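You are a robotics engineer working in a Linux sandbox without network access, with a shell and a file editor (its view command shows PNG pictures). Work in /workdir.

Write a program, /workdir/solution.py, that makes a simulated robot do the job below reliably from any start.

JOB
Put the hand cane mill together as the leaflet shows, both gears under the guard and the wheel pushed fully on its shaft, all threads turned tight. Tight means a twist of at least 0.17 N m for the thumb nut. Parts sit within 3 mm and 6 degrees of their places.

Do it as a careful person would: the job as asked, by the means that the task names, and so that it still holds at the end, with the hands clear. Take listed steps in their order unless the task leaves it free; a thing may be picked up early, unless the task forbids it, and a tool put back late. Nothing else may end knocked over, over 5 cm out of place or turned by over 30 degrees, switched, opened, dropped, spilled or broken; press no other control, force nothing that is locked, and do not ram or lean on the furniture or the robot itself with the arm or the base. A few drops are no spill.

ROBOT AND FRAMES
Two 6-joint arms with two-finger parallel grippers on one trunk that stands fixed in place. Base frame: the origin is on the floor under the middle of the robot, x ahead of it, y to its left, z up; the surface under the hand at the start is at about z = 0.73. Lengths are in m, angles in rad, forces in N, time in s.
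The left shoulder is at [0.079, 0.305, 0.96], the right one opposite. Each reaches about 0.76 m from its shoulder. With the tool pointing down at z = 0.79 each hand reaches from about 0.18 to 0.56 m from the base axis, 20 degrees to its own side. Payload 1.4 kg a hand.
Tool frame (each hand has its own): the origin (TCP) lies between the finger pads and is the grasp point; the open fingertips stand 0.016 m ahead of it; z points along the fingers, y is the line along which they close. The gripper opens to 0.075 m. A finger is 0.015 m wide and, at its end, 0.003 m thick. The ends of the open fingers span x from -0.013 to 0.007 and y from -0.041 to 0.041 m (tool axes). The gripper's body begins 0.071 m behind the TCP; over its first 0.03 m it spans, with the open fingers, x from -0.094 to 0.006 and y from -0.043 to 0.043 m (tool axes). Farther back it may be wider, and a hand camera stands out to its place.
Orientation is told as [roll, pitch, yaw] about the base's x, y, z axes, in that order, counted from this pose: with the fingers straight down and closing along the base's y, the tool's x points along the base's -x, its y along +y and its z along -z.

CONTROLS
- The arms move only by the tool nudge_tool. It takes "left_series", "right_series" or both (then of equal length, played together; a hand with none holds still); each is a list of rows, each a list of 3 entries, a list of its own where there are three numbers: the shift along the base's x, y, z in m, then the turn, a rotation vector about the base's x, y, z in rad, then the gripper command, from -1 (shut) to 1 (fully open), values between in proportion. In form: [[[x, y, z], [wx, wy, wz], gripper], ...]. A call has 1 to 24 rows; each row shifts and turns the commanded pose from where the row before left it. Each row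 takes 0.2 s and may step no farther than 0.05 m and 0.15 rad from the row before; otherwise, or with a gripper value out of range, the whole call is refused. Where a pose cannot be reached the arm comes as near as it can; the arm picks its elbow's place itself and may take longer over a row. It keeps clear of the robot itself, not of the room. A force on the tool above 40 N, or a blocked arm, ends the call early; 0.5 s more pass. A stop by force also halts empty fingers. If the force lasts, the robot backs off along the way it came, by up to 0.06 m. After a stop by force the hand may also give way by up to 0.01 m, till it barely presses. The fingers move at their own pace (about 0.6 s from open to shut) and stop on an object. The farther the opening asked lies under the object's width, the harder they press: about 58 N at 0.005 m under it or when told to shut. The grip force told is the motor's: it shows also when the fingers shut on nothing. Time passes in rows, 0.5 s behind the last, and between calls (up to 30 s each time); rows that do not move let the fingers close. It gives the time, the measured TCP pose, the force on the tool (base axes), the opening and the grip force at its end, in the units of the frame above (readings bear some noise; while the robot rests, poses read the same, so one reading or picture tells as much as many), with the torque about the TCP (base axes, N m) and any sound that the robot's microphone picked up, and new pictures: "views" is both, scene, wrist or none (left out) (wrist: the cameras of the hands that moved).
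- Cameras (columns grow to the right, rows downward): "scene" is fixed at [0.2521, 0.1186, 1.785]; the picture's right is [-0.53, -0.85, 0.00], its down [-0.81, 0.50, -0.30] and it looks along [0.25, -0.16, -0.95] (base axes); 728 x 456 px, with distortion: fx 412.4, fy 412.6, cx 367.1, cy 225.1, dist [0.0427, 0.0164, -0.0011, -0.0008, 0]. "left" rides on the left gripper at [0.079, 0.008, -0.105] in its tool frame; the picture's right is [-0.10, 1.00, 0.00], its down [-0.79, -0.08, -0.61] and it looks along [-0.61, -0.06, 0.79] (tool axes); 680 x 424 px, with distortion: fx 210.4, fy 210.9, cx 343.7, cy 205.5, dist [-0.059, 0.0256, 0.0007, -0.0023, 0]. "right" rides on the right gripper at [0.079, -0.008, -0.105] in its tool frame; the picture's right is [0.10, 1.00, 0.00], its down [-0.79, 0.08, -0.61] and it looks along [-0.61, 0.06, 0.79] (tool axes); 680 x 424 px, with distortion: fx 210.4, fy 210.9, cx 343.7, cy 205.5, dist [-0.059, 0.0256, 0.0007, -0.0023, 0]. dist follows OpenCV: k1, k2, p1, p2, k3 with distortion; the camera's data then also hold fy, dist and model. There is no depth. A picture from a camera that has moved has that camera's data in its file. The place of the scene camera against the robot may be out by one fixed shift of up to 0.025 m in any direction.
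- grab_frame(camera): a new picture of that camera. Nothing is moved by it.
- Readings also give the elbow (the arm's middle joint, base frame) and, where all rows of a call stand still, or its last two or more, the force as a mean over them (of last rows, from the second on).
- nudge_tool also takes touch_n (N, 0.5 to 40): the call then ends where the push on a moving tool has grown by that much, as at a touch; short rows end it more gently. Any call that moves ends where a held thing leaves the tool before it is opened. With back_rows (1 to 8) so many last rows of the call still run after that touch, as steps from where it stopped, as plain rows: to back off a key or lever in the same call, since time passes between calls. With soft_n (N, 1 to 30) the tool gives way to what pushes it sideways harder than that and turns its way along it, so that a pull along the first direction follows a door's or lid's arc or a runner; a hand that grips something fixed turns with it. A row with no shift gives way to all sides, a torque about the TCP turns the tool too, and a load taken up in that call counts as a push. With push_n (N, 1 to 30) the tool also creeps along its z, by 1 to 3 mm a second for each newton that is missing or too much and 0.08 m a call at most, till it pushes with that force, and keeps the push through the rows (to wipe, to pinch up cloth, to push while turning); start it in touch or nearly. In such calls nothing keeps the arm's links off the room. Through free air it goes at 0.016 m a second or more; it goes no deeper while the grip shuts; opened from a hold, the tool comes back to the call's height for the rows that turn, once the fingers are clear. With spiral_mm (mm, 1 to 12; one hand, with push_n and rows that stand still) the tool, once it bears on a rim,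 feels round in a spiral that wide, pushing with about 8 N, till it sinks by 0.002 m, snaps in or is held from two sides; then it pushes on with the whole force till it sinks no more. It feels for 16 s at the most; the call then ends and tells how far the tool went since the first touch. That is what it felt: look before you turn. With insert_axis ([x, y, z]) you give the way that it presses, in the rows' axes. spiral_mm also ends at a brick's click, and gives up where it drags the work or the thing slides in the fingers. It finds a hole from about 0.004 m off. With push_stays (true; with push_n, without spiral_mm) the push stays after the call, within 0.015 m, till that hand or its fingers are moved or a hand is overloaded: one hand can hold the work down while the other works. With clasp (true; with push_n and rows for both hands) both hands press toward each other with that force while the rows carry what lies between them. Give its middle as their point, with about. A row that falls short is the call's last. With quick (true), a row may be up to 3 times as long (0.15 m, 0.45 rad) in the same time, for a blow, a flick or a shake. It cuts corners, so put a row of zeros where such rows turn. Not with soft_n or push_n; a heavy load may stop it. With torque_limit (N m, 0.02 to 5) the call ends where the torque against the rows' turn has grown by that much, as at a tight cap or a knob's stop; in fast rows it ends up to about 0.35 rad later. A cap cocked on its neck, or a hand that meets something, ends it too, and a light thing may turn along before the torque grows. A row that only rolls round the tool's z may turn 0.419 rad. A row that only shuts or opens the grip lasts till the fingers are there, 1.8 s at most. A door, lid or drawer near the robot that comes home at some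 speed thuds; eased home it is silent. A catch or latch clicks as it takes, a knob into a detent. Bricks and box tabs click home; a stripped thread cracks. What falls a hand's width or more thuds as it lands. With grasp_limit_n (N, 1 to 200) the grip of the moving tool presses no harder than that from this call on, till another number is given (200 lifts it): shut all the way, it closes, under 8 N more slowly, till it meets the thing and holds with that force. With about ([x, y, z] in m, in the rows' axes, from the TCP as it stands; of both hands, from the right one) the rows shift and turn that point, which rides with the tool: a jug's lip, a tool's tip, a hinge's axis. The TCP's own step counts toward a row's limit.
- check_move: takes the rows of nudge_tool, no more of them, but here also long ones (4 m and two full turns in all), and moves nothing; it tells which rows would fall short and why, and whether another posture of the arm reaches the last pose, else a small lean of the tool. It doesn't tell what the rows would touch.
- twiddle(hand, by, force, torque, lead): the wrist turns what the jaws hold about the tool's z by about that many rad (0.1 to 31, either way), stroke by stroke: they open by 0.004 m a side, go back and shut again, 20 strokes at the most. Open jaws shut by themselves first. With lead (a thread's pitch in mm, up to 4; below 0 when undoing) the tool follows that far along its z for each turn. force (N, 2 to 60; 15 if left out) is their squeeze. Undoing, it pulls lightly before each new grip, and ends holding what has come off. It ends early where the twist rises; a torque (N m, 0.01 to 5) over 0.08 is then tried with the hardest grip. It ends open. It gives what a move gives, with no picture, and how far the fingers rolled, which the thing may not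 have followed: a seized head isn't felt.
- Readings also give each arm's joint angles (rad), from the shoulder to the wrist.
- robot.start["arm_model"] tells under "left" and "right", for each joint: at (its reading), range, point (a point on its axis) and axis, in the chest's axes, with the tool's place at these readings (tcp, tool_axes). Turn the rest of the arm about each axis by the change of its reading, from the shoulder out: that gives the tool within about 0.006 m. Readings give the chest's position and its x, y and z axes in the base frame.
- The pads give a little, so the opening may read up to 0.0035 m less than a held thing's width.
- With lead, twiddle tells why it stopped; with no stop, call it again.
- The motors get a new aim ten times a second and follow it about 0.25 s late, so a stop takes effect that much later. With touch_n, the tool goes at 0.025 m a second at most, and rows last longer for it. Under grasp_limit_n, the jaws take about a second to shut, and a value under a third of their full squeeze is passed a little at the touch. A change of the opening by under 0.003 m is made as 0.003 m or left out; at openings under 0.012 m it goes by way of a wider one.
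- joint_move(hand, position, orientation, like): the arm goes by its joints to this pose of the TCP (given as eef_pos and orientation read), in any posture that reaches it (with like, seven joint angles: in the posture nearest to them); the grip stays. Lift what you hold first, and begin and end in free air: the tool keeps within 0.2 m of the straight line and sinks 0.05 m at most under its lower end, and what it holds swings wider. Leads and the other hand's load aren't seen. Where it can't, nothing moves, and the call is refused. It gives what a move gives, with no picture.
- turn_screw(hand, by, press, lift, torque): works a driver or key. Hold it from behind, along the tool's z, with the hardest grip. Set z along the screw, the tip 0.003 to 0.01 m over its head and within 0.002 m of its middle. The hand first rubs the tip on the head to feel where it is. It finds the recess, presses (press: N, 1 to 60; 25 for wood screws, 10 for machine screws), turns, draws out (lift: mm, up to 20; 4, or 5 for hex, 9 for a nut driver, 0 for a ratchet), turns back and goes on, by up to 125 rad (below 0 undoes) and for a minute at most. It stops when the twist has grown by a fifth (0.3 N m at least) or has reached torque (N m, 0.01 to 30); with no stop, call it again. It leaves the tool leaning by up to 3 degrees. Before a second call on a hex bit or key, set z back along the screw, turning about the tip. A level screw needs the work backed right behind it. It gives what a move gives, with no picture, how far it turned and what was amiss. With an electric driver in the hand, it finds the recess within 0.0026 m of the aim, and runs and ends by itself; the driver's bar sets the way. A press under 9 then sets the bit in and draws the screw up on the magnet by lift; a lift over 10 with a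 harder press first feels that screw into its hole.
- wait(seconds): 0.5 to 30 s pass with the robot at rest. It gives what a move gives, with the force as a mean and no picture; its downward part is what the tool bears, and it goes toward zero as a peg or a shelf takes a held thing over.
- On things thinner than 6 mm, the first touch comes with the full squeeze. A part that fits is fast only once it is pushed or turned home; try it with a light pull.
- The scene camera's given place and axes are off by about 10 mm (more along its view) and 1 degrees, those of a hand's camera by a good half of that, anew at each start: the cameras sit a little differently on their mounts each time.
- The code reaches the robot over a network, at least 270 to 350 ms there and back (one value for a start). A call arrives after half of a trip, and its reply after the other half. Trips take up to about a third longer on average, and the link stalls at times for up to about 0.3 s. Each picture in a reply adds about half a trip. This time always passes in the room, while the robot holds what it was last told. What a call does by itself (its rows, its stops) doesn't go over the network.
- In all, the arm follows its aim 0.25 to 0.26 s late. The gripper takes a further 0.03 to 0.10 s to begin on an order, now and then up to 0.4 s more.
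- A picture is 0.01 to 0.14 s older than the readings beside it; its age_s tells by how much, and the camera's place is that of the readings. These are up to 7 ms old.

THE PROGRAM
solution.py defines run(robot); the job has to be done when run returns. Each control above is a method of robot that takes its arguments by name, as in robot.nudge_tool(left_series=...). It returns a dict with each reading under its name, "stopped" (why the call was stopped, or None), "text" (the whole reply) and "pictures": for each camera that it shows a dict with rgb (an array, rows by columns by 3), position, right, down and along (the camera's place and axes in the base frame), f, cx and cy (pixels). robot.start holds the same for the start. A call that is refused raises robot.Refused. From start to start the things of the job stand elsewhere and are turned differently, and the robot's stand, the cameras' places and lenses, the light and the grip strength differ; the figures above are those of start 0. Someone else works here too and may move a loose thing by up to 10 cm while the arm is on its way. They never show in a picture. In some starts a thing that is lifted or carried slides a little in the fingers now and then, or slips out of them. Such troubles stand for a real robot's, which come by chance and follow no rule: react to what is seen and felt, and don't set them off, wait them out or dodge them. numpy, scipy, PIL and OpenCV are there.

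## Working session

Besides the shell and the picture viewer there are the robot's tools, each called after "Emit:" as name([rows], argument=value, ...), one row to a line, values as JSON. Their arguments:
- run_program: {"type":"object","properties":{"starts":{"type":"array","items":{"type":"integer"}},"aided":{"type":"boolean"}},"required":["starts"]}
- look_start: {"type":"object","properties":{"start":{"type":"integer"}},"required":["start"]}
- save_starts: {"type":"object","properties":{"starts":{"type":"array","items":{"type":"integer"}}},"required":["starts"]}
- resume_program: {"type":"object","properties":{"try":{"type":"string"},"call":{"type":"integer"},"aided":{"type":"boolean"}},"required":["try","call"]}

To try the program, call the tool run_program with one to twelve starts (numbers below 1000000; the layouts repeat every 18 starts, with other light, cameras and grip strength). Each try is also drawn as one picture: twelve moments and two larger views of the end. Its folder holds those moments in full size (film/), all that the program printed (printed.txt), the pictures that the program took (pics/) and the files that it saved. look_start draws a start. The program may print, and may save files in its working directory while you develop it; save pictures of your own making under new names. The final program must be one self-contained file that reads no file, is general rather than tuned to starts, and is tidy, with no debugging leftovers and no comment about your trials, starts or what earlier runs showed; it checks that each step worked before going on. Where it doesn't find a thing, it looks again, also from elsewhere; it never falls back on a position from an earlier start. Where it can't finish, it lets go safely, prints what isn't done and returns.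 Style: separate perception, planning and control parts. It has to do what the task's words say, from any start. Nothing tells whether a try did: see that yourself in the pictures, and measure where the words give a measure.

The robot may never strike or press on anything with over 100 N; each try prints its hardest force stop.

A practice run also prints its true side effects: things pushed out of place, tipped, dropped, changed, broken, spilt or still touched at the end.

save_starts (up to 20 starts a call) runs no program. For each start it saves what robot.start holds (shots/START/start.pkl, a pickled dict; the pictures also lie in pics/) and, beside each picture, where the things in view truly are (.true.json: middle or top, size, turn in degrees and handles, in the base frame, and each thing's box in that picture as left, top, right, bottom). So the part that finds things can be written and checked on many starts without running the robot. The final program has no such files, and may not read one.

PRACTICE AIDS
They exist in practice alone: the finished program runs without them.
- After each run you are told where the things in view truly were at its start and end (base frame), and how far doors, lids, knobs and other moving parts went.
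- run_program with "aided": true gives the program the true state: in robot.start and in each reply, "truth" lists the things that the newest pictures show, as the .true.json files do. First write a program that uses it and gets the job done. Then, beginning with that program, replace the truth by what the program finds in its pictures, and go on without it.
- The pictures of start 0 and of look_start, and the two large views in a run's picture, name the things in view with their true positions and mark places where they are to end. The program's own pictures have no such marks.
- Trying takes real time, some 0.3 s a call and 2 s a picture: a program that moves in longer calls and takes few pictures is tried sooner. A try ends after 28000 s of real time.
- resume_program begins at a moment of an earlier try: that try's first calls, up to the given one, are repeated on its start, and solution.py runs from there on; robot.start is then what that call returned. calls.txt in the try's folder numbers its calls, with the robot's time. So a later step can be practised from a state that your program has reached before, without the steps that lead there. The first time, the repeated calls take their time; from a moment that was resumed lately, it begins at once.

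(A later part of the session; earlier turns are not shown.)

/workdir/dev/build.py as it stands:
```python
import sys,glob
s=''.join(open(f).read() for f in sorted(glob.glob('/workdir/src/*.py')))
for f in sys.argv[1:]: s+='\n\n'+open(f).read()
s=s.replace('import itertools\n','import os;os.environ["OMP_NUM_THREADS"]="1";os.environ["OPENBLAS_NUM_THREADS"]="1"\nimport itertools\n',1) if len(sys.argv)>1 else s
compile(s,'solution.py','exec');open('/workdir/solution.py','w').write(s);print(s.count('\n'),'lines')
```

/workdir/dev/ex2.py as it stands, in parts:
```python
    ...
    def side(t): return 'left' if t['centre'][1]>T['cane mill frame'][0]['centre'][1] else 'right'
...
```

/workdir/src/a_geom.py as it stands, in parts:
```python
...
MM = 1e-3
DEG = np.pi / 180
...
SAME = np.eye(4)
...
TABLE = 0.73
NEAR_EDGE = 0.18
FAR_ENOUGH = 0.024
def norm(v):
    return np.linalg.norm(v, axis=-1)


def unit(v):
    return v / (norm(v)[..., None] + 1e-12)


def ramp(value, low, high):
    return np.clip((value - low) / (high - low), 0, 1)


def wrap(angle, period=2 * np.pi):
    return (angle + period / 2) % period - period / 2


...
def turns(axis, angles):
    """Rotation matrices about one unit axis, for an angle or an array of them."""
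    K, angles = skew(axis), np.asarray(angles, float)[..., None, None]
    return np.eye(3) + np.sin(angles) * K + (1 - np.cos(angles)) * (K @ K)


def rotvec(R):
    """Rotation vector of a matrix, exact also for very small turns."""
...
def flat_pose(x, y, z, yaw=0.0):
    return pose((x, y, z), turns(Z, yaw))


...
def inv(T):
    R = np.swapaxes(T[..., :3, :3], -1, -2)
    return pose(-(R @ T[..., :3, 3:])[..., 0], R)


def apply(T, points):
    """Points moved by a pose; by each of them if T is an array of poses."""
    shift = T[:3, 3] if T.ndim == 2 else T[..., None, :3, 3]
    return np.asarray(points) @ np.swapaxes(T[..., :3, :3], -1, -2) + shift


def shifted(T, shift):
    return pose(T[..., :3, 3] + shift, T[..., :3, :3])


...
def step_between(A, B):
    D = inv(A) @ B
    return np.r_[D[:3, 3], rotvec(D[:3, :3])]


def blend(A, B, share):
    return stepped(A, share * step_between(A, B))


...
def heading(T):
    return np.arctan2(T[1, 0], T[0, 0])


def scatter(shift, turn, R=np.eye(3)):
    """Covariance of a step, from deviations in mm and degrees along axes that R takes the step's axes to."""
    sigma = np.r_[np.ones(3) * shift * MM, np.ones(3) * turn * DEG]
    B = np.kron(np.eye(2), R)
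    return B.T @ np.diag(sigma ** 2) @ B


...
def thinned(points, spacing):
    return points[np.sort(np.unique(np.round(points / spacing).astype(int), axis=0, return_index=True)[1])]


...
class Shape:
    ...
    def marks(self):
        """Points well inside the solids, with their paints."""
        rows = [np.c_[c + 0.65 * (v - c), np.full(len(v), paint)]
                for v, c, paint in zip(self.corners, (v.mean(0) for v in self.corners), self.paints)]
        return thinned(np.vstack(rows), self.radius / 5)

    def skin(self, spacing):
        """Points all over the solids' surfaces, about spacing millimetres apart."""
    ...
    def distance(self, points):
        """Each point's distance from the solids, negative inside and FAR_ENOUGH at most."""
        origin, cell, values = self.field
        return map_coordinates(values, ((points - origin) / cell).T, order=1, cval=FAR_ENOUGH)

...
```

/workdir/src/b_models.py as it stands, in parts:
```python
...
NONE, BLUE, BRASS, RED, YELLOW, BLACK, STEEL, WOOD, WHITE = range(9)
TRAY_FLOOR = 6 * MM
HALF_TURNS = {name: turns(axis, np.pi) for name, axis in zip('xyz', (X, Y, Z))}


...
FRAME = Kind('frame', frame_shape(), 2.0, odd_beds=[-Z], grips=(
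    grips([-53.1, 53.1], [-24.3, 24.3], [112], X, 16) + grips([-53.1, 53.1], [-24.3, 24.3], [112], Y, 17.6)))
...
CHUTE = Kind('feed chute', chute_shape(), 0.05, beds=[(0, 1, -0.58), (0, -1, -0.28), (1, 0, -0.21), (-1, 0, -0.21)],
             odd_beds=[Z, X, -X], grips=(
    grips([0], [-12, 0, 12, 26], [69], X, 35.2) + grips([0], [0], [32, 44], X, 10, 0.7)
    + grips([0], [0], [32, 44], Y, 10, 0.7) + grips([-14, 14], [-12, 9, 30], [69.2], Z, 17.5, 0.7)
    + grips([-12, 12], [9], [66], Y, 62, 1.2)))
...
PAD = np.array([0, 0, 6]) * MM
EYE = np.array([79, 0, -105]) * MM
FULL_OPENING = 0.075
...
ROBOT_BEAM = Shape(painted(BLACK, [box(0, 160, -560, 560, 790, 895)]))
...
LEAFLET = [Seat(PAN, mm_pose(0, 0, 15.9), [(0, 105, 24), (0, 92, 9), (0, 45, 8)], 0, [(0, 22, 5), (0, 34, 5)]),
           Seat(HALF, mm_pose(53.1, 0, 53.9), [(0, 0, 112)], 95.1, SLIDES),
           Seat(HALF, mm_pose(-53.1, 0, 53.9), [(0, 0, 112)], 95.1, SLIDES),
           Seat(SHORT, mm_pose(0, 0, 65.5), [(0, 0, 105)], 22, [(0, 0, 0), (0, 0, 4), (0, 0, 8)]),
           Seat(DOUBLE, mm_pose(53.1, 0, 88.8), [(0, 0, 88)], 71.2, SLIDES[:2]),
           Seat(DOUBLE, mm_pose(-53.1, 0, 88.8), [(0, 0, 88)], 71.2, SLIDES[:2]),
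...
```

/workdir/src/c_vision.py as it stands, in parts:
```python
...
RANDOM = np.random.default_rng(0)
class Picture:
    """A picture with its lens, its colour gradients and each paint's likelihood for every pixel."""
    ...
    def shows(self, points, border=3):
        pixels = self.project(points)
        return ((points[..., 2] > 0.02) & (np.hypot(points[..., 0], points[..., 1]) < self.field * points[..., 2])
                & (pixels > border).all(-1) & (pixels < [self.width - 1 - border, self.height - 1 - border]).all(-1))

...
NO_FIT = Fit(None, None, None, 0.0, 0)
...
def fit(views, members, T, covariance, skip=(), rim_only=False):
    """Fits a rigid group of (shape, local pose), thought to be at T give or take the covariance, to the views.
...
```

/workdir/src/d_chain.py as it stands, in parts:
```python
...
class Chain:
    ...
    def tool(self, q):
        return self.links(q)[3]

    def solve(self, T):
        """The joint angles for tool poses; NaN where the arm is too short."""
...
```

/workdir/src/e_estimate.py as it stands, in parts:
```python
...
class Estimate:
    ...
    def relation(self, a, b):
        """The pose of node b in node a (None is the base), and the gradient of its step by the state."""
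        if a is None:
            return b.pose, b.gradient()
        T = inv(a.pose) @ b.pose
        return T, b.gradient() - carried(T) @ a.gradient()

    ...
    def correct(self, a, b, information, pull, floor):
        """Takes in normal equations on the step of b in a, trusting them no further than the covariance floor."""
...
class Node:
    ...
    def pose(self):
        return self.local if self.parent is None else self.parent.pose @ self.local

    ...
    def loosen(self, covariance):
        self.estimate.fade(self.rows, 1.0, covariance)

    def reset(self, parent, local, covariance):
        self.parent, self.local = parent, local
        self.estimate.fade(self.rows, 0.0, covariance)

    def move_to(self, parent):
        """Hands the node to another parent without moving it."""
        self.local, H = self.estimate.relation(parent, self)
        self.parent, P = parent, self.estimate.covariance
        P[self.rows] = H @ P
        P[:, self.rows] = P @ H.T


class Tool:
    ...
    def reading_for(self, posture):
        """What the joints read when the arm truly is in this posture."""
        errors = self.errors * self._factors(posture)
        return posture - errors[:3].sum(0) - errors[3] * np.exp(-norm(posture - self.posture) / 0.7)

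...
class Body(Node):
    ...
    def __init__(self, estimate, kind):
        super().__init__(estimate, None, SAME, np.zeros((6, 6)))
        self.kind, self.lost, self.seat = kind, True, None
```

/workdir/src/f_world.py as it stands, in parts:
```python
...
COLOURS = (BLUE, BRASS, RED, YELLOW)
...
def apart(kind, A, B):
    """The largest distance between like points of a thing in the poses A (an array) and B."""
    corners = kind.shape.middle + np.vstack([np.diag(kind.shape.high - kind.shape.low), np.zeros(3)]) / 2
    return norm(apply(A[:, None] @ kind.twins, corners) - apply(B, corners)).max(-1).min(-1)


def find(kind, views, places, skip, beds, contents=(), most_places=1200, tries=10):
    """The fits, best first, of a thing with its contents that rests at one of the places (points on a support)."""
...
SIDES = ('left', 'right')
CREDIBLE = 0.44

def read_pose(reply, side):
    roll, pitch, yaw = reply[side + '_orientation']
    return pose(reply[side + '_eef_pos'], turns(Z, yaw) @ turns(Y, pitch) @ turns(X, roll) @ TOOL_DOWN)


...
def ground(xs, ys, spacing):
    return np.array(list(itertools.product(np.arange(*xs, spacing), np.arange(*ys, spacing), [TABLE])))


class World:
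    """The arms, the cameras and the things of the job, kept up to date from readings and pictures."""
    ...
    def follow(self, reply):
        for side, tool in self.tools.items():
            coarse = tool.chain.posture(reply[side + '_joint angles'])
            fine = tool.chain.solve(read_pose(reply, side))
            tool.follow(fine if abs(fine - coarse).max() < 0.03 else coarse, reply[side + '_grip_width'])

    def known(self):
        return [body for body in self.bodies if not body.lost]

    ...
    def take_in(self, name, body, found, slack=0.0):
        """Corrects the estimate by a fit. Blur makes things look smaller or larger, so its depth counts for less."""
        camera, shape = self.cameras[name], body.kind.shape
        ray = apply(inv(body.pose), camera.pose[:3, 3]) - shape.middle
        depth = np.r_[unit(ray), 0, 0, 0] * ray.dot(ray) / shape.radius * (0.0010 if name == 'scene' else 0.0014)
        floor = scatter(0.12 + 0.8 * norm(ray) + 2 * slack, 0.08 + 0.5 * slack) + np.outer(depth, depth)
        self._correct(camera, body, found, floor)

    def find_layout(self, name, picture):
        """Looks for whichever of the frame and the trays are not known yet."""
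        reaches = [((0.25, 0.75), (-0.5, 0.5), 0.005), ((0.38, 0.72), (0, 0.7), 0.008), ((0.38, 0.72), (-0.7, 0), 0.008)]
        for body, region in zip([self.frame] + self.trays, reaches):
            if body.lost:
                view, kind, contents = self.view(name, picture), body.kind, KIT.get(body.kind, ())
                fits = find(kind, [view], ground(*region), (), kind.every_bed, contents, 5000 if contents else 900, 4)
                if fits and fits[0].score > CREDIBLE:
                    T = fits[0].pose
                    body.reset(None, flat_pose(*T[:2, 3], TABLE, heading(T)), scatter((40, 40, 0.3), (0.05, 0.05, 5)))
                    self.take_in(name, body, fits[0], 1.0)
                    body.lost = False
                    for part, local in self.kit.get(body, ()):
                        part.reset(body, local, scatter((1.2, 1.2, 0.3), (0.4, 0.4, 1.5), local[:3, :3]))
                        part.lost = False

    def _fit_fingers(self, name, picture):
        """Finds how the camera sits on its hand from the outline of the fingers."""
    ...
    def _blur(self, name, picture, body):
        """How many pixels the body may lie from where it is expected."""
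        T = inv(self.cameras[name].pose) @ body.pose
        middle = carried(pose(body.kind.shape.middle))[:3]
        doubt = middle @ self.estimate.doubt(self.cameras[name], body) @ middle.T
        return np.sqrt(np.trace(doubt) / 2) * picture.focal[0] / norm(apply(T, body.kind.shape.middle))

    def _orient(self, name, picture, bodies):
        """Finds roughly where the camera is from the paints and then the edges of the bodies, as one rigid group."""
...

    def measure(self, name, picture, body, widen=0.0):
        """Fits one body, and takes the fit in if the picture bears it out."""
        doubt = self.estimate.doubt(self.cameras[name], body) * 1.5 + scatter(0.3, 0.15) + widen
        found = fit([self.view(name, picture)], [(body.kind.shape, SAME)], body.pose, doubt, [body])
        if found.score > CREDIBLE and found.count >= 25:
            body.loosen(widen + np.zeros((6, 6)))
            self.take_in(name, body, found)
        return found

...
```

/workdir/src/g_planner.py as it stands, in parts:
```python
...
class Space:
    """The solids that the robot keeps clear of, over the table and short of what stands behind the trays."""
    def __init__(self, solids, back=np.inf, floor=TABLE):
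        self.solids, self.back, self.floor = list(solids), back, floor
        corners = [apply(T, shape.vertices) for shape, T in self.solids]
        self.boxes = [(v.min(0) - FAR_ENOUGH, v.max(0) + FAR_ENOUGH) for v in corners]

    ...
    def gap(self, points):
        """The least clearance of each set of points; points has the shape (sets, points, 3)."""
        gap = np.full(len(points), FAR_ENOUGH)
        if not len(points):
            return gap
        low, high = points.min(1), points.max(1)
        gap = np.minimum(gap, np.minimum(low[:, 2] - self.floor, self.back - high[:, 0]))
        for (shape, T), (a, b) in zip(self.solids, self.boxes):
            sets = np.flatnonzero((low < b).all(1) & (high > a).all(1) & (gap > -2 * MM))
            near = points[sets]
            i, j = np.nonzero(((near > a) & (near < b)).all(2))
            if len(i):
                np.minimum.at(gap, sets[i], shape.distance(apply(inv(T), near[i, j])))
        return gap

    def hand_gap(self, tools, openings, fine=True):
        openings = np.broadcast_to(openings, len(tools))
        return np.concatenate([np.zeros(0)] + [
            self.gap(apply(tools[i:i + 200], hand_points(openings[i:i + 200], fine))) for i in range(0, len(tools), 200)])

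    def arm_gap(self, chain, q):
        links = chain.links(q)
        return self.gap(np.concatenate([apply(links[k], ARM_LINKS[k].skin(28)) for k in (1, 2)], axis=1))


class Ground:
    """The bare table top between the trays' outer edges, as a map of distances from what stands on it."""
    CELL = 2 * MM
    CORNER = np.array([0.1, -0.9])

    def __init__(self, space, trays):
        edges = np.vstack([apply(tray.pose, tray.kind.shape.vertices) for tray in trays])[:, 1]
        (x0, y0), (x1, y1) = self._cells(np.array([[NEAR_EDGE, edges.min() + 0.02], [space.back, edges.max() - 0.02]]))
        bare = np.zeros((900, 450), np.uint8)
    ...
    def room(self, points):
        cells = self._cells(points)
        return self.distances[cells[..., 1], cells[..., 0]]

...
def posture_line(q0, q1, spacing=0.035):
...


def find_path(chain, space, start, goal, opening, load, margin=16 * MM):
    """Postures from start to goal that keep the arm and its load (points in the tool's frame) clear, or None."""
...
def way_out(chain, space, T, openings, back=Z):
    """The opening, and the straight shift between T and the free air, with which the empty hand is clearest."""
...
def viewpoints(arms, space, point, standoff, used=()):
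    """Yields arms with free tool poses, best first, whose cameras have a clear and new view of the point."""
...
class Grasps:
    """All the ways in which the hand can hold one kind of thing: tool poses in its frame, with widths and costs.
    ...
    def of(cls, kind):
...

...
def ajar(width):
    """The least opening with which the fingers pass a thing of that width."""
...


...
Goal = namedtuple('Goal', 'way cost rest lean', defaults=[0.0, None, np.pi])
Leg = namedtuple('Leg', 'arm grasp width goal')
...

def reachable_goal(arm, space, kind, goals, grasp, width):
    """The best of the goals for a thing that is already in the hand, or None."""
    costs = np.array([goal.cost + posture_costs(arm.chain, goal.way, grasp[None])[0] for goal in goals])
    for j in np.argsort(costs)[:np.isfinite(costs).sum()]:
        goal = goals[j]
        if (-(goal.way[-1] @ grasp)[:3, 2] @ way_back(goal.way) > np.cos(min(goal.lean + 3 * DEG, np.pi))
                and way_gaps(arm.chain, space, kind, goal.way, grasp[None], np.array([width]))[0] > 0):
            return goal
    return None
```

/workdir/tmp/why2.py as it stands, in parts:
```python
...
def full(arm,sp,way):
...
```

```bash
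cd /workdir && python - <<'E'
def sub(f,a,b,n=1):
    s=open(f).read();assert a in s,(f,a);open(f,'w').write(s.replace(a,b,n))
sub('src/g_planner.py',"""        low, high = points.min(1), points.max(1)
""","""        axes = np.ascontiguousarray(np.moveaxis(points, -1, 0), np.float32)
        low, high = axes.min(2).T, axes.max(2).T
""")
sub('src/g_planner.py',"""            near = points[sets]
            i, j = np.nonzero(((near > a) & (near < b)).all(2))
            if len(i):
                np.minimum.at(gap, sets[i], shape.distance(apply(inv(T), near[i, j])))
""","""            x, y, z = axes[:, sets]
            i, j = np.nonzero((x > a[0]) & (x < b[0]) & (y > a[1]) & (y < b[1]) & (z > a[2]) & (z < b[2]))
            if len(i):
                np.minimum.at(gap, sets[i], shape.distance(apply(inv(T), points[sets[i], j])))
""")
sub('src/g_planner.py',"[(v.min(0) - FAR_ENOUGH, v.max(0) + FAR_ENOUGH) for v in corners]","[np.float32([v.min(0) - FAR_ENOUGH, v.max(0) + FAR_ENOUGH]) for v in corners]")
sub('src/g_planner.py',"""class Ground:""","""def free_space(world, tool=None, skip=()):
    \"\"\"The space among the things that no hand holds; for a given tool, also around the other arm.\"\"\"
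    solids = [(body.kind.shape, body.pose) for body in world.known() if body not in skip and not body.held]
    solids += [solid for other in world.tools.values() if tool not in (None, other) for solid in other.solids()]
    back = max((apply(tray.pose, tray.kind.shape.vertices)[:, 0].max() for tray in world.trays if not tray.lost), default=0.7)
    return Space(solids + [(ROBOT_BEAM, SAME)], back + 0.035)


class Ground:""")
sub('src/g_planner.py',"""def reachable_goal(""","""def sliding_path(floor, start, goal):
    \"\"\"Poses by which the frame can slide over the bare table from start to goal, as short and as clear as can be.\"\"\"
    outline = thinned(FRAME.shape.skin(8) * (1, 1, 0), 0.008)
    outline = outline[(abs(outline[:, :2]) > FRAME.shape.high[:2] - 4 * MM).any(1)]
    first = np.r_[start[:2, 3], heading(start)]
    last = np.r_[goal[:2, 3], first[2] + wrap(heading(goal) - first[2])]
    shares = np.linspace(0, 1, 14)[1:, None, None]
    vias, spread = np.array([first + (last - first) * k / 4 for k in (1, 2, 3)]), np.array([0.07, 0.06, 0.6])
    for _ in range(9):
        tries = vias + RANDOM.standard_normal((250, 3, 3)) * spread * np.linspace(0, 1, 250)[:, None, None]
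        corners = np.concatenate([np.tile(first, (250, 1, 1)), tries, np.tile(last, (250, 1, 1))], axis=1)
        ways = (corners[:, :-1, None] + np.diff(corners, axis=1)[:, :, None] * shares[:, 0]).reshape(250, -1, 3)
        poses = pose(np.dstack([ways[..., :2], np.full(ways.shape[:2], TABLE)]), turns(Z, ways[..., 2]))
        lengths = norm(np.diff(ways, axis=1, prepend=corners[:, :1]) * (1, 1, 0.1))
        crowding = ramp(floor.room(apply(poses, outline)).min(-1), 0.022, -0.1) * 6
        best = np.argmin((lengths * (1 + 12 * crowding ** 2)).sum(1) + 3 * (lengths ** 2).sum(1))
        vias, spread = tries[best], 0.7 * spread
    return np.concatenate([start[None], poses[best]])


def sliding_grasp(arms, space, path):
    \"\"\"The arm and the grasp that take the frame farthest along a path, and how many of its poses they reach.\"\"\"
    grasps, options = Grasps.of(FRAME), []
    upright = np.flatnonzero(grasps.poses[:, 2, 2] < -0.7)
    for arm in arms:
        q = arm.chain.solve(path[:, None] @ grasps.poses[upright])
        strain = arm.chain.strain(q)
        strain[1:][~(abs(np.diff(q, axis=0)).max(-1) < 0.5)] = np.inf
        strain[0] = np.maximum(strain[0], arm.chain.strain(arm.chain.solve(shifted(path[0] @ grasps.poses[upright], 0.04 * Z))))
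        worst = np.maximum.accumulate(strain)
        reach = (worst < 1.2).sum(0)
        options += [(len(path) - n + 6 * (n < len(path)) + 3 * worst[n - 1, k] + 12 * (1 + grasps.poses[g, 2, 2]), n, arm, g)
                    for k, (g, n) in enumerate(zip(upright, reach)) if n > 3]
    for _, count, arm, g in sorted(options, key=lambda option: option[0]):
        tools, width = path[:count:2] @ grasps.poses[g], grasps.widths[g]
        if (space.hand_gap(tools, width + 0.02, False).min() > 0.012
                and space.arm_gap(arm.chain, arm.chain.solve(tools)).min() > 0.012
                and Space([(FRAME.shape, SAME)], floor=-1).hand_gap(grasps.poses[g:g + 1], width + 0.016)[0] > 4 * MM):
            return Leg(arm, grasps.poses[g], width, Goal(path[:count]))
    return None


def reachable_goal(""")
sub('src/e_estimate.py',"""        self.kind, self.lost, self.seat = kind, True, None
""","""        self.kind, self.lost, self.seat = kind, True, None

    @property
    def held(self):
        return isinstance(self.parent, Tool)
""")
s=open('src/f_world.py').read()
i=s.index("    def measure(self, name")
s=s[:i]+'''    def measure(self, name, picture, body, shifts=()):
        """Fits one body, and takes the fit in if the picture bears it out.

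        shifts lists covariances of ways in which it may have moved; one is taken only if it fits clearly better.
        """
        doubt, view = self.estimate.doubt(self.cameras[name], body) * 1.5 + scatter(0.3, 0.15), self.view(name, picture)
        found, moved = fit([view], [(body.kind.shape, SAME)], body.pose, doubt, [body]), None
        for shift in shifts:
            other = fit([view], [(body.kind.shape, SAME)], body.pose, doubt + shift, [body])
            if other.score > max(found.score + 0.035, CREDIBLE) and other.count > 0.6 * found.count:
                found, moved = other, shift
        if credible(found):
            if moved is not None:
                body.loosen(moved)
            self.take_in(name, body, found)
        return found

    def look(self, name, picture, shifts=None):
        """Brings the estimate in line with a picture, and gives the fits of the bodies that it shows.

        shifts maps bodies that may have moved to the ways in which they may have.
        """
        camera, shifts = self.cameras[name], shifts or {}
        if name in SIDES and self.finger_looks[name] < 5 and not any(b.parent is camera.parent for b in self.bodies):
            self._fit_fingers(name, picture)

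        def size(body):
            points = apply(inv(camera.pose) @ body.pose, body.kind.shape.marks[:, :3])
            return picture.shows(points).mean() * body.kind.shape.radius / norm(points).mean()

        shown = sorted((body for body in self.known() if size(body) > 0.02), key=size, reverse=True)
        at_rest = [body for body in shown if not body.held]
        if len(at_rest) > 2 and min(self._blur(name, picture, body) for body in at_rest) > 4:
            self._orient(name, picture, at_rest[:12])
        return {body: self.measure(name, picture, body, shifts.get(body, ()))
                for body in sorted(shown, key=lambda body: body in shifts) if self._blur(name, picture, body) < 9}

    def places(self, middle, radius, spacing=0.005):
        """Points near the middle on which a thing can rest: on the table, in the trays and on the frame's base."""
        points = ground(middle[0] + np.array([-radius, radius]), middle[1] + np.array([-radius, radius]), spacing)
        points = points[(norm(points[:, :2] - middle[:2]) < radius) & (points[:, 0] > NEAR_EDGE)]
        for body, height in [(tray, TRAY_FLOOR) for tray in self.trays] + [(self.frame, FRAME_BASE)]:
            over = (abs(apply(inv(body.pose), points)[:, :2]) < body.kind.shape.high[:2]).all(1)
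            points[over & (not body.lost), 2] = TABLE + height
        return points

    def search(self, body, shots, middle, radius):
        """Looks for a lost body near the middle in shots of (camera's name, picture, camera's pose), the newest last."""
        views = [self.view(name, picture)._replace(camera=T) for name, picture, T in shots]
        kind, places = body.kind, self.places(middle, radius)
        fits = find(kind, views, places, [body], kind.every_bed) if len(places) else []
        fits.append(fit(views, [(kind.shape, SAME)], body.pose, scatter(3, 4), [body]))
        found = max(fits, key=merit)
        if credible(found) and found.score > CREDIBLE + (0 if kind.paint in COLOURS else 0.06):
            body.reset(None, found.pose, np.linalg.inv(found.information + np.linalg.inv(scatter(3, 4))) + scatter(2, 1.5))
            body.lost, body.seat = False, None
        return found

    def constrain(self, a, b, T, covariance):
        """Takes in that node b is at T in node a, give or take the covariance."""
        information = np.linalg.inv(covariance)
        pull = information @ step_between(self.estimate.relation(a, b)[0], T)
        self.estimate.correct(a, b, information, pull, np.zeros((6, 6)))

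    def grasp(self, body, tool, grasp):
        """Closing fingers draw a thing to their middle and square it to their faces."""
        body.move_to(tool)
        body.loosen(scatter((0.3, 2.0, 0.3), (2.5, 0.6, 2.5), body.local[:3, :3]))
        self.constrain(body, tool, grasp, scatter((50, 0.5, 50), (0.8, 50, 0.8)))
        tool.load = min(body.kind.mass, 1.0)

    def release(self, body, parent=None):
        body.parent.load = 0.0
        body.move_to(parent)
'''
s=s.replace('''def read_pose(''','''def credible(found):
    return found.score > CREDIBLE and found.count >= 25


def read_pose(''')
s=s.replace("                        part.lost = False\n","                        part.lost = part.kind is CHUTE\n")
open('src/f_world.py','w').write(s)
sub('src/b_models.py',"TRAY_FLOOR = 6 * MM\n","TRAY_FLOOR = 6 * MM\nFRAME_BASE = 15.9 * MM\n")
E
cat > src/h_arm.py <<'E'


# ======================================================================================
# Control: moving one arm
# ======================================================================================
class Trouble(Exception):
    """A step did not go as planned."""


class Arm:
    """Drives one soft arm. Its aim is the posture, as read, in which it would come to rest in free air."""

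    def __init__(self, robot, world, side):
        self.robot, self.world, self.side = robot, world, side
        self.tool = world.tools[side]
        self.chain, self.home = self.tool.chain, self.tool.q
        self.reply, self.grip, self.aim = robot.start, 1.0, self.tool.q

    def call(self, control, **arguments):
        self.reply = getattr(self.robot, control)(**arguments)
        self.world.follow(self.reply)
        return self.reply

    def send(self, aims, **options):
        """Plays aims, one a row; raises Trouble if the robot stops short."""
        for i in range(0, len(aims), 24):
            poses = self.chain.tool(np.array([self.aim] + list(aims[i:i + 24])))
            rows = [[(B[:3, 3] - A[:3, 3]).tolist(), rotvec(B[:3, :3] @ A[:3, :3].T).tolist(), self.grip]
                    for A, B in zip(poses, poses[1:])]
            reply = self.call('nudge_tool', **{self.side + '_series': rows}, **options)
            self.aim = aims[i + len(rows) - 1]
            if reply['stopped'] or 'now the measured' in reply['text']:
                self.aim = self.tool.q
                raise Trouble(f'the {self.side} arm stopped: {reply["stopped"]}')

    def _paced(self, path, pace):
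        """The path, cut into rows of at most pace metres that begin and end gently."""
        path = np.vstack([path[:1]] + [posture_line(a, b, 0.02)[1:] for a, b in zip(path, path[1:])])
        poses = self.chain.tool(path)
        turn = norm((poses[1:, :3, :3] - poses[:-1, :3, :3]).reshape(-1, 9)) / 2 ** 0.5
        length = np.maximum(norm(np.diff(poses[:, :3, 3], axis=0)) / pace, turn / min(0.13, 6 * pace))
        time = np.r_[0, np.cumsum(length + 1e-9)]
        share = np.ones(int(time[-1]) + (3 if time[-1] > 1.5 else 1))
        share[[0, -1]] = 0.35
        return np.array([np.interp(np.cumsum(share) / share.sum() * time[-1], time, q) for q in path.T]).T

    def move(self, stretches, pace, free=True, **options):
        """Moves through stretches of true postures, slowing down between them."""
        aims = [self.aim]
        for stretch in stretches:
            aims += list(self._paced(np.array(aims[-1:] + [self.tool.reading_for(q) for q in stretch]), pace))
        self.send(aims[1:], **options)
        if free:
            self.aim = self.aim + (1.0 if len(aims) > 2 else 0.75) * (self.tool.q - self.aim)

    def glide(self, poses, pace=0.012, free=True, **options):
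        """Moves the tool along straight lines through the poses."""
        path = []
        for A, B in zip([self.tool.pose] + list(poses), poses):
            step = step_between(A, B)
            count = int(max(norm(step[:3]) / 0.015, norm(step[3:]) / 0.08)) + 1
            path += [blend(A, B, k / count) for k in range(1, count + 1)]
        postures = self.chain.solve(np.array(path))
        if self.chain.room(postures).min() < 1.0 * DEG or abs(np.diff(postures, axis=0)).max(initial=0) > 0.7:
            raise Trouble(f'the {self.side} arm cannot reach there')
        self.move([postures], pace, free, **options)

    def travel(self, T):
        """Goes to a tool pose by a way that is clear of everything known."""
        goal = self.chain.solve(T)
        load = [apply(body.local, body.kind.shape.skin(8)) for body in self.world.bodies if body.parent is self.tool]
        path = self.chain.room(goal).min() > 0 and find_path(
            self.chain, free_space(self.world, self.tool), self.tool.posture, goal, self.tool.opening,
            np.vstack(load + [np.zeros((0, 3))]))
        if not path:
            raise Trouble(f'the {self.side} arm finds no free way')
        self.move([[q] for q in path[1:]], 0.03)

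    def park(self):
        if norm(self.tool.q - self.home) > 0.1:
            self.travel(self.chain.tool(self.home))

    def lag(self):
        """The shift by which something keeps the tool from its aim."""
        aim, now = self.chain.tool(np.array([self.aim, self.tool.q]))
        return aim[:3, 3] - now[:3, 3]

    def miss(self, T, point=(0, 0, 0)):
        """How far a point of the tool is from where it would be at T, with a little added for the turn."""
        return norm(apply(T, point) - apply(self.tool.pose, point)) + 0.03 * norm(step_between(T, self.tool.pose)[3:])

    def settle(self, T, tolerance=1.0 * MM, point=(0, 0, 0), tries=5):
        for _ in range(tries):
            if self.miss(T, point) < tolerance:
                break
            self.glide([T])

    def relax(self):
        """Stops pressing on whatever the tool touches."""
        self.send(self._paced(np.array([self.aim, self.tool.q]), 0.01))

    def open(self, width):
        """Moves the fingers to an opening; at 0 they close on whatever is between them."""
        self.grip = float(np.clip(2 * width / FULL_OPENING - 1, -1, 1))
        self.send([self.aim])

    def picture(self):
        return Picture(self.robot.grab_frame(camera=self.side)['pictures'][self.side])
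E
cat > src/i_skills.py <<'E'


# ======================================================================================
# Control: looking, picking and placing
# ======================================================================================
NUDGED = [scatter(2.5, 4), scatter(7, 12)]
SITE = (0.34, -60 * DEG)


class Worker:
    """The robot's skills. Each checks its result and raises Trouble if it has not worked."""

    def __init__(self, robot):
        self.robot, self.world = robot, World(robot.start)
        self.arms = [Arm(robot, self.world, side) for side in SIDES]
        self.shots = []

    def use(self, arm):
        """Gets the other arm out of the way."""
        for other in self.arms:
            if other is not arm:
                other.park()

    def look(self, name, shifts=None, data=None):
        """Takes in a picture, and marks as lost the loose parts that it should show but does not."""
        world, picture = self.world, Picture(data or self.robot.grab_frame(camera=name)['pictures'][name])
        if name == 'scene':
            world.find_layout(name, picture)
        fits = world.look(name, picture, shifts)
        self.shots = self.shots[-5:] + [(name, picture, world.cameras[name].pose)]
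        if sum(map(credible, fits.values())) >= 2:
            for body, found in fits.items():
                if body in world.parts and not body.held and not body.seat and found.count >= 40 and found.score < 0.25:
                    body.lost = True
        return fits

    def inspect(self, point, standoff, used=(), shifts=None, arms=None):
        """Looks at a point with a hand's camera, from a direction unlike those used; gives the fits and the direction."""
        for arm, T in itertools.islice(viewpoints(arms or self.arms, free_space(self.world), point, standoff, used), 4):
            try:
                self.use(arm)
                if arm.grip < 0.9:
                    arm.open(FULL_OPENING)
                arm.travel(T)
            except Trouble:
                continue
            return self.look(arm.side, shifts), unit(point - apply(T, EYE))
        raise Trouble('no camera gets a view of the place')

    def survey(self):
        """Finds the frame, the trays and the parts, and with that how the arms and the cameras are off."""
        world = self.world
        for name in ('scene',) + SIDES:
            self.look(name, data=self.robot.start['pictures'][name])
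        if any(body.lost for body in [world.frame] + world.trays):
            raise Trouble('the frame and the trays are not all in sight')
        for arm, tray in zip(self.arms, world.trays):
            between = (tray.pose[:3, 3] + world.frame.pose[:3, 3]) / 2
            for point, standoff in ((tray.pose[:3, 3], 0.26), (between, 0.24), (tray.pose[:3, 3], 0.17)):
                self.inspect(point, standoff, arms=[arm])
            self._turn_frame_right()
            for body, _ in world.kit[tray]:
                if body.lost:
                    world.search(body, self.shots[-3:], between, 0.32)

    def _turn_frame_right(self):
        """The frame's two sides look much alike; keeps the way round that the last pictures bear out better."""
        world, frame = self.world, self.world.frame
        views = [world.view(name, picture)._replace(camera=T) for name, picture, T in self.shots[-3:]]
        other = frame.pose @ pose(R=HALF_TURNS['z'])
        scores = [fit(views, [(FRAME.shape, SAME)], T, scatter(1, 0.3), [frame]).score for T in (frame.pose, other)]
        if scores[1] > scores[0]:
            frame.reset(None, other, scatter((2, 2, 0.3), (0.05, 0.05, 0.7)))
        return scores

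    def locate(self, body):
        """Finds a lost part: near where it was, then anywhere, and always confirmed from close by."""
        world, last = self.world, apply(body.pose, body.kind.shape.middle)
        used = []
        for attempt in range(6):
            if body.lost and attempt % 3 == 1:
                self.use(None)
                self.look('scene')
                world.search(body, self.shots[-1:], last, 0.15 if attempt == 1 else 0.7)
            middle = last if body.lost else apply(body.pose, body.kind.shape.middle)
            used.append(self.inspect(middle, 0.15 if body.lost else 0.1, used[-2:])[1])
            radius = 0.15 if body.lost else 0.035
            body.lost = True
            world.search(body, self.shots[-1:], middle, radius)
            if not body.lost:
                return
        raise Trouble(f'the {body.kind.name} is not to be found')

    def _spot(self, arm, body):
        """Looks at a body that the hand is about to take, and makes sure that it still is where it was."""
        before = body.pose
        found = self.look(arm.side, {body: NUDGED}).get(body, NO_FIT)
        if found.count >= 25 and not credible(found):
            body.lost = True
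        if body.lost or apart(body.kind, before[None], body.pose)[0] > 8 * MM:
            raise Trouble(f'the {body.kind.name} is not where it was')

    def take(self, body, leg):
        """Closes the fingers on a body."""
        arm, world = leg.arm, self.world
        self.use(arm)
        openings = [min(ajar(leg.width) + more * MM, FULL_OPENING) for more in (14, 7, 0)]
        opening, out = way_out(arm.chain, free_space(world, arm.tool), body.pose @ leg.grasp, openings)
        arm.open(opening)
        arm.travel(shifted(body.pose @ leg.grasp, out))
        self._spot(arm, body)
        arm.settle(shifted(body.pose @ leg.grasp, out), 1.5 * MM)
        try:
            for share in (0.45, 0.0):
                arm.glide([shifted(body.pose @ leg.grasp, share * out + 2 * MM * unit(out))], free=False)
                if norm(arm.lag()) > 4.5 * MM:
                    raise Trouble(f'the fingers met something on their way to the {body.kind.name}')
                arm.aim = arm.tool.q
                self._spot(arm, body)
            arm.settle(body.pose @ leg.grasp, 0.9 * MM, PAD, tries=4)
            arm.open(0)
            if abs(arm.tool.opening - leg.width + 0.7 * MM) > 3.2 * MM:
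                arm.open(opening)
                raise Trouble(f'the fingers did not close well on the {body.kind.name}')
        except Trouble:
            arm.glide([shifted(arm.tool.pose, out)])
            raise
        world.grasp(body, arm.tool, leg.grasp)

    def let_go(self, arm, body, width, parent=None, back=Z):
        """Opens the fingers and draws the hand out into the free air."""
        self.world.release(body, parent)
        openings = [min(ajar(width) + more * MM, FULL_OPENING) for more in (7, 0)]
        opening, out = way_out(arm.chain, free_space(self.world, arm.tool), arm.tool.pose, openings, back)
        T = arm.tool.pose
        arm.open(opening)
        if arm.miss(T) > 1.5 * MM:
            arm.glide([T], free=False)
        arm.aim = arm.tool.q
        arm.glide([shifted(T, out)])

    def watch(self, arm, body):
        """Looks at the thing in the hand, which may have slid or slipped out."""
        body.loosen(scatter(0.08, 0.1))
        found = self.look(arm.side, {body: NUDGED}).get(body, NO_FIT)
        return found

    def hold_at(self, arm, body, T):
        """The tool pose that puts the held body at T."""
        return T @ inv(body.local)

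    def slide_frame(self):
        """Slides the frame to where both hands reach all round it."""
        world, frame = self.world, self.world.frame
        for _ in range(6):
            space = free_space(world, skip=[frame])
            floor = Ground(space, world.trays)
            sites = np.array([flat_pose(SITE[0], y, TABLE, SITE[1]) for y in sorted(np.arange(-0.2, 0.2, 0.01), key=abs)])
            site = sites[np.minimum(floor.room(apply(sites, FRAME.shape.skin(10))).min(1), 0.015).argmax()]
            step = step_between(frame.pose, site)
            if norm(step[:2]) < 0.015 and abs(step[5]) < 6 * DEG:
                return
            leg = sliding_grasp(self.arms, space, sliding_path(floor, frame.pose, site))
            if leg is None:
                raise Trouble('no hand can slide the frame')
            arm, way = leg.arm, leg.goal.way
            self.take(frame, leg)
            lead = 0.007 * Z
            for part in np.array_split(way[1:], min(4, len(way) - 1)):
                arm.glide(shifted(part @ inv(frame.local), lead), pace=0.01, free=False)
                lead = arm.lag() * (0.7, 0.7, 0) + 0.007 * Z
            arm.glide(shifted(way[-1:] @ inv(frame.local), lead), free=False)
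            arm.relax()
            self.let_go(arm, frame, leg.width)
            T = frame.pose
            frame.reset(None, flat_pose(*T[:2, 3], TABLE, heading(T)), scatter((6, 6, 0.3), (0.05, 0.05, 4)))
            self.look(arm.side)
            self.inspect(apply(frame.pose, 0.04 * Z), 0.2, arms=[arm])
E
cat > dev/wrap.py <<'E'
import pickle,time,os,sys,traceback
np.set_printoptions(precision=2,suppress=True,linewidth=200)
U6=np.r_[[1e3]*3,[1/DEG]*3]
class Log:
    rows=[];text=None;calls=0;truth=None;worker=None;t0=time.time();depth=0
def say(*a): print(Log.calls,' '*Log.depth,*a,file=Log.text,flush=True)
class Spy:
    def __init__(s,robot,start=None): s.r=robot;s.start=start or robot.start;s.Refused=robot.Refused
    def __getattr__(s,n):
        def f(**k):
            Log.calls+=1;r=getattr(s.r,n)(**k)
            if r.get('truth'): Log.truth=r['truth']
            if n!='grab_frame':
                Log.rows.append(dict(call=Log.calls,kind=n,args=k,reply={a:b for a,b in r.items() if a!='pictures'}))
                snd=[l for l in r['text'].split('\n') if 'sound' in l.lower() or 'heard' in l.lower()]
                if r['stopped'] or snd or n!='nudge_tool': say('!!',n,r['stopped'],snd,r['text'][:400].replace('\n',' | ') if n!='nudge_tool' else '')
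            else: Log.pic=r['pictures']
            return r
        return f
def state(w):
    W=w.world;N=W.estimate.nodes;ix=lambda n:None if n is None else N.index(n)
    plain=lambda o,skip:{k:v for k,v in vars(o).items() if k not in skip}
    return dict(P=W.estimate.covariance.copy(),fl=dict(W.finger_looks),
      nodes=[dict(plain(n,('estimate','chain','parent','kind','seat','rows')),**({} if isinstance(n,Tool) else dict(parent=ix(n.parent))),**(dict(seat=None if n.seat is None else [s is n.seat for s in LEAFLET].index(True)) if isinstance(n,Body) else {})) for n in N],
      arms=[dict(aim=a.aim,grip=a.grip,home=a.home) for a in w.arms])
def restore(w,s):
    W=w.world;N=W.estimate.nodes;W.finger_looks=dict(s['fl'])
    if 'P' in s: W.estimate.covariance=s['P'].copy()
    for n,d in zip(N,s['nodes']):
        d=dict(d)
        if 'parent' in d: d['parent']=None if d['parent'] is None else N[d['parent']]
        if d.get('seat') is not None: d['seat']=LEAFLET[d['seat']]
        vars(n).update(d)
    for a,d in zip(w.arms,s['arms']): vars(a).update(d)
def checkpoint(w,tag):
    pickle.dump(dict(state=state(w),calls=Log.calls,start=Log.start),open(f'ck_{tag}.pkl','wb'));say('CHECKPOINT',tag,'call',Log.calls,'t',int(time.time()-Log.t0),'cpu',int(time.process_time()))
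def nm(a):
    if isinstance(a,Body): return a.kind.name.replace(' ','_')+str(Log.worker.world.bodies.index(a))
    if isinstance(a,Arm): return a.side
    if isinstance(a,Leg): return f'{a.arm.side} w{a.width*1e3:.0f} g{a.grasp[:3,3]*1e3} z{a.grasp[:3,2]} '+('seat' if a.goal.rest is not None else f'to {a.goal.way[-1][:3,3]}')
    if isinstance(a,Seat): return a.kind.name
    if isinstance(a,Fit): return f'fit {a.score:.2f}/{a.count}'
    if isinstance(a,np.ndarray): return str(a) if a.size<7 else ''
    return f'{a:.4g}' if isinstance(a,float) else str(a) if isinstance(a,(str,int)) else ''
def trace(cls,name,after=None,quiet=False):
    f=getattr(cls,name)
    def g(self,*a,**k):
        if not quiet: say(name,*[nm(x) for x in a])
        Log.depth+=1
        try: r=f(self,*a,**k)
        except Trouble as e: say('TROUBLE',name,e);raise
        finally: Log.depth-=1
        if after: after(self,r,*a,**k)
        return r
    setattr(cls,name,g)
def after_look(w,fits,name,shifts=None,data=None):
    s=state(w);del s['P']
    Log.rows.append(dict(call=Log.calls if data is None else 0,kind='look',name=name,state=s,truth=Log.truth,meta={k:v for k,v in (data or Log.pic[name]).items() if k!='rgb'}))
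    B=w.world.bodies
    say('look',name,' '.join(f"{'*' if shifts and b in shifts else ''}{b.kind.name[:3]}{B.index(b)}:{f.score*100:.0f}/{f.count}{'L' if b.lost else ''}" for b,f in fits.items() if f.count>=20 or shifts and b in shifts))
def after_move(a,r,*x,**k):
    pass
def after_send(a,r,aims,**k):
    say(' >',a.side[0],len(aims),'p',a.tool.pose[:3,3]*1e3,'lag',a.lag()*1e3,rotvec(a.chain.tool(a.aim)[:3,:3]@a.chain.tool(a.tool.q)[:3,:3].T)/DEG,'F',np.array(a.reply[a.side+'_ft_force']),'w %.1f'%(a.tool.opening*1e3))
if not getattr(Worker,'traced',0):
    Worker.traced=1
    trace(Worker,'look',after_look,True);trace(Arm,'send',after_send,True)
    trace(World,'search',lambda w,r,b,*a:say(' ->',nm(r),'LOST' if b.lost else b.pose[:3,3]*1e3,b.pose[2,:3]))
    trace(Router,'first_leg',lambda s,r:say('route',''.join('LR'[h[0]] for h in s.hops),'%.1f'%s.cost),True)
    for cls in Worker.__subclasses__()+[Worker]:
        for n,f in list(vars(cls).items()):
            if callable(f) and n not in('look','use','hold_at','watch','__init__','_spot') and not isinstance(f,staticmethod): trace(cls,n,lambda s,r,*a,**k:r is not None and not isinstance(r,(tuple,dict)) and say(' =',nm(r) or r))
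def begin(robot,cls,resume=None):
    Log.text=open('log.txt','w');Log.truth=robot.start.get('truth')
    ck=resume and pickle.load(open(resume,'rb'))
    Log.start=ck['start'] if ck else robot.start
    w=Log.worker=cls(Spy(robot,Log.start))
    if ck: restore(w,ck['state']);Log.calls=ck['calls']
    return w
def end():
    pickle.dump(dict(rows=Log.rows,start={k:v for k,v in Log.start.items()}),open('log.pkl','wb'));say('END t',int(time.time()-Log.t0),'cpu',int(time.process_time()))
E
cat > dev/ex7.py <<'E'
def run(robot):
    w=begin(robot,Worker)
    try:
        w.survey();checkpoint(w,'survey')
        for b in w.world.parts:
            if b.lost: w.locate(b)
        w.slide_frame();checkpoint(w,'site')
    except Exception as e: say(traceback.format_exc());print('failed',e)
    finally: end()
E
python dev/build.py dev/wrap.py dev/ex7.py
```

```text
2088 lines
```

Emit:
run_program(starts=[0,4], aided=true)

```text
start 0: the program ran to its end; ended at 104 s after 43 calls; force stops 1, the hardest at 43 N; side effects: none; picture: runs/009_start0/film.png
truly, at the start (base frame, m): cane mill frame middle [0.537, -0.092, 0.809], turned -98.0 degrees; juice pan middle [0.632, 0.307, 0.746], turned -89.0 degrees; half bearing middle [0.442, 0.139, 0.748], turned -89.0 degrees; double bearing middle [0.441, 0.204, 0.759], turned -89.0 degrees; half bearing middle [0.44, 0.269, 0.748], turned -89.0 degrees; half bearing middle [0.434, -0.286, 0.748], turned -89.0 degrees; double bearing middle [0.435, -0.351, 0.759], turned -89.0 degrees; half bearing middle [0.436, -0.416, 0.748], turned -89.0 degrees; short roller middle [0.518, 0.286, 0.767], turned -179.0 degrees; long roller middle [0.514, -0.377, 0.767], turned -179.0 degrees; gear guard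 middle [0.649, 0.171, 0.808], turned -89.0 degrees; mill top plate middle [0.63, -0.467, 0.747], turned 1.0 degrees; hand wheel middle [0.632, -0.324, 0.765], turned 61.0 degrees; feed chute middle [0.601, 0.1, 0.756], turned -104.0 degrees; thumb nut middle [0.439, 0.334, 0.749], turned -89.0 degrees; thumb nut middle [0.438, -0.481, 0.749], turned -89.0 degrees
truly, at the end (base frame, m): cane mill frame middle [0.403, -0.076, 0.809], turned -107.0 degrees; juice pan middle [0.632, 0.307, 0.746], turned -89.0 degrees; half bearing middle [0.442, 0.139, 0.748], turned -89.0 degrees; double bearing middle [0.441, 0.204, 0.759], turned -89.0 degrees; half bearing middle [0.44, 0.269, 0.748], turned -89.0 degrees; half bearing middle [0.434, -0.286, 0.748], turned -89.0 degrees; double bearing middle [0.435, -0.351, 0.759], turned -89.0 degrees; half bearing middle [0.436, -0.416, 0.748], turned -89.0 degrees; short roller middle [0.518, 0.286, 0.767], turned -179.0 degrees; long roller middle [0.514, -0.377, 0.767], turned -179.0 degrees; gear guard middle [0.649, 0.171, 0.808], turned -89.0 degrees; mill top plate middle [0.63, -0.467, 0.747], turned 1.0 degrees; hand wheel middle [0.632, -0.324, 0.765], turned 61.0 degrees; feed chute middle [0.601, 0.1, 0.756], turned -104.0 degrees; thumb nut middle [0.439, 0.334, 0.749], turned -89.0 degrees; thumb nut middle [0.438, -0.481, 0.749], turned -89.0 degrees
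failed the right arm stopped: stopped in row 15 (right hand): the force on the tool passed its limit at 43 N (the readings are from after the stop); the commanded pose is now the measured one

start 4: the program ran to its end; ended at 312 s after 175 calls; force stops 0; side effects: none; picture: runs/009_start4/film.png
truly, at the start (base frame, m): cane mill frame middle [0.491, 0.203, 0.809], turned -14.0 degrees; juice pan middle [0.679, 0.559, 0.746], turned -87.0 degrees; half bearing middle [0.494, 0.385, 0.748], turned -87.0 degrees; double bearing middle [0.491, 0.45, 0.759], turned -87.0 degrees; half bearing middle [0.488, 0.515, 0.748], turned -87.0 degrees; half bearing middle [0.47, -0.029, 0.748], turned -88.0 degrees; double bearing middle [0.472, -0.094, 0.759], turned -88.0 degrees; half bearing middle [0.475, -0.159, 0.748], turned -88.0 degrees; short roller middle [0.566, 0.535, 0.767], turned -177.0 degrees; long roller middle [0.552, -0.119, 0.767], turned -178.0 degrees; gear guard middle [0.7, 0.423, 0.808], turned -87.0 degrees; mill top plate middle [0.67, -0.207, 0.747], turned 2.0 degrees; hand wheel middle [0.67, -0.064, 0.765], turned 62.0 degrees; feed chute middle [0.687, 0.209, 0.743], turned 11.0 degrees; thumb nut middle [0.485, 0.58, 0.749], turned -87.0 degrees; thumb nut middle [0.477, -0.224, 0.749], turned -88.0 degrees
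truly, at the end (base frame, m): cane mill frame middle [0.35, 0.122, 0.809], turned -53.0 degrees; juice pan middle [0.679, 0.559, 0.746], turned -87.0 degrees; half bearing middle [0.494, 0.385, 0.748], turned -87.0 degrees; double bearing middle [0.491, 0.45, 0.759], turned -87.0 degrees; half bearing middle [0.488, 0.515, 0.748], turned -87.0 degrees; half bearing middle [0.47, -0.029, 0.748], turned -88.0 degrees; double bearing middle [0.472, -0.094, 0.759], turned -88.0 degrees; half bearing middle [0.475, -0.159, 0.748], turned -88.0 degrees; short roller middle [0.566, 0.535, 0.767], turned -177.0 degrees; long roller middle [0.552, -0.119, 0.767], turned -178.0 degrees; gear guard middle [0.7, 0.423, 0.808], turned -87.0 degrees; mill top plate middle [0.67, -0.207, 0.747], turned 2.0 degrees; hand wheel middle [0.67, -0.064, 0.765], turned 62.0 degrees; feed chute middle [0.687, 0.209, 0.743], turned 11.0 degrees; thumb nut middle [0.485, 0.58, 0.749], turned -87.0 degrees; thumb nut middle [0.477, -0.224, 0.749], turned -88.0 degrees
```

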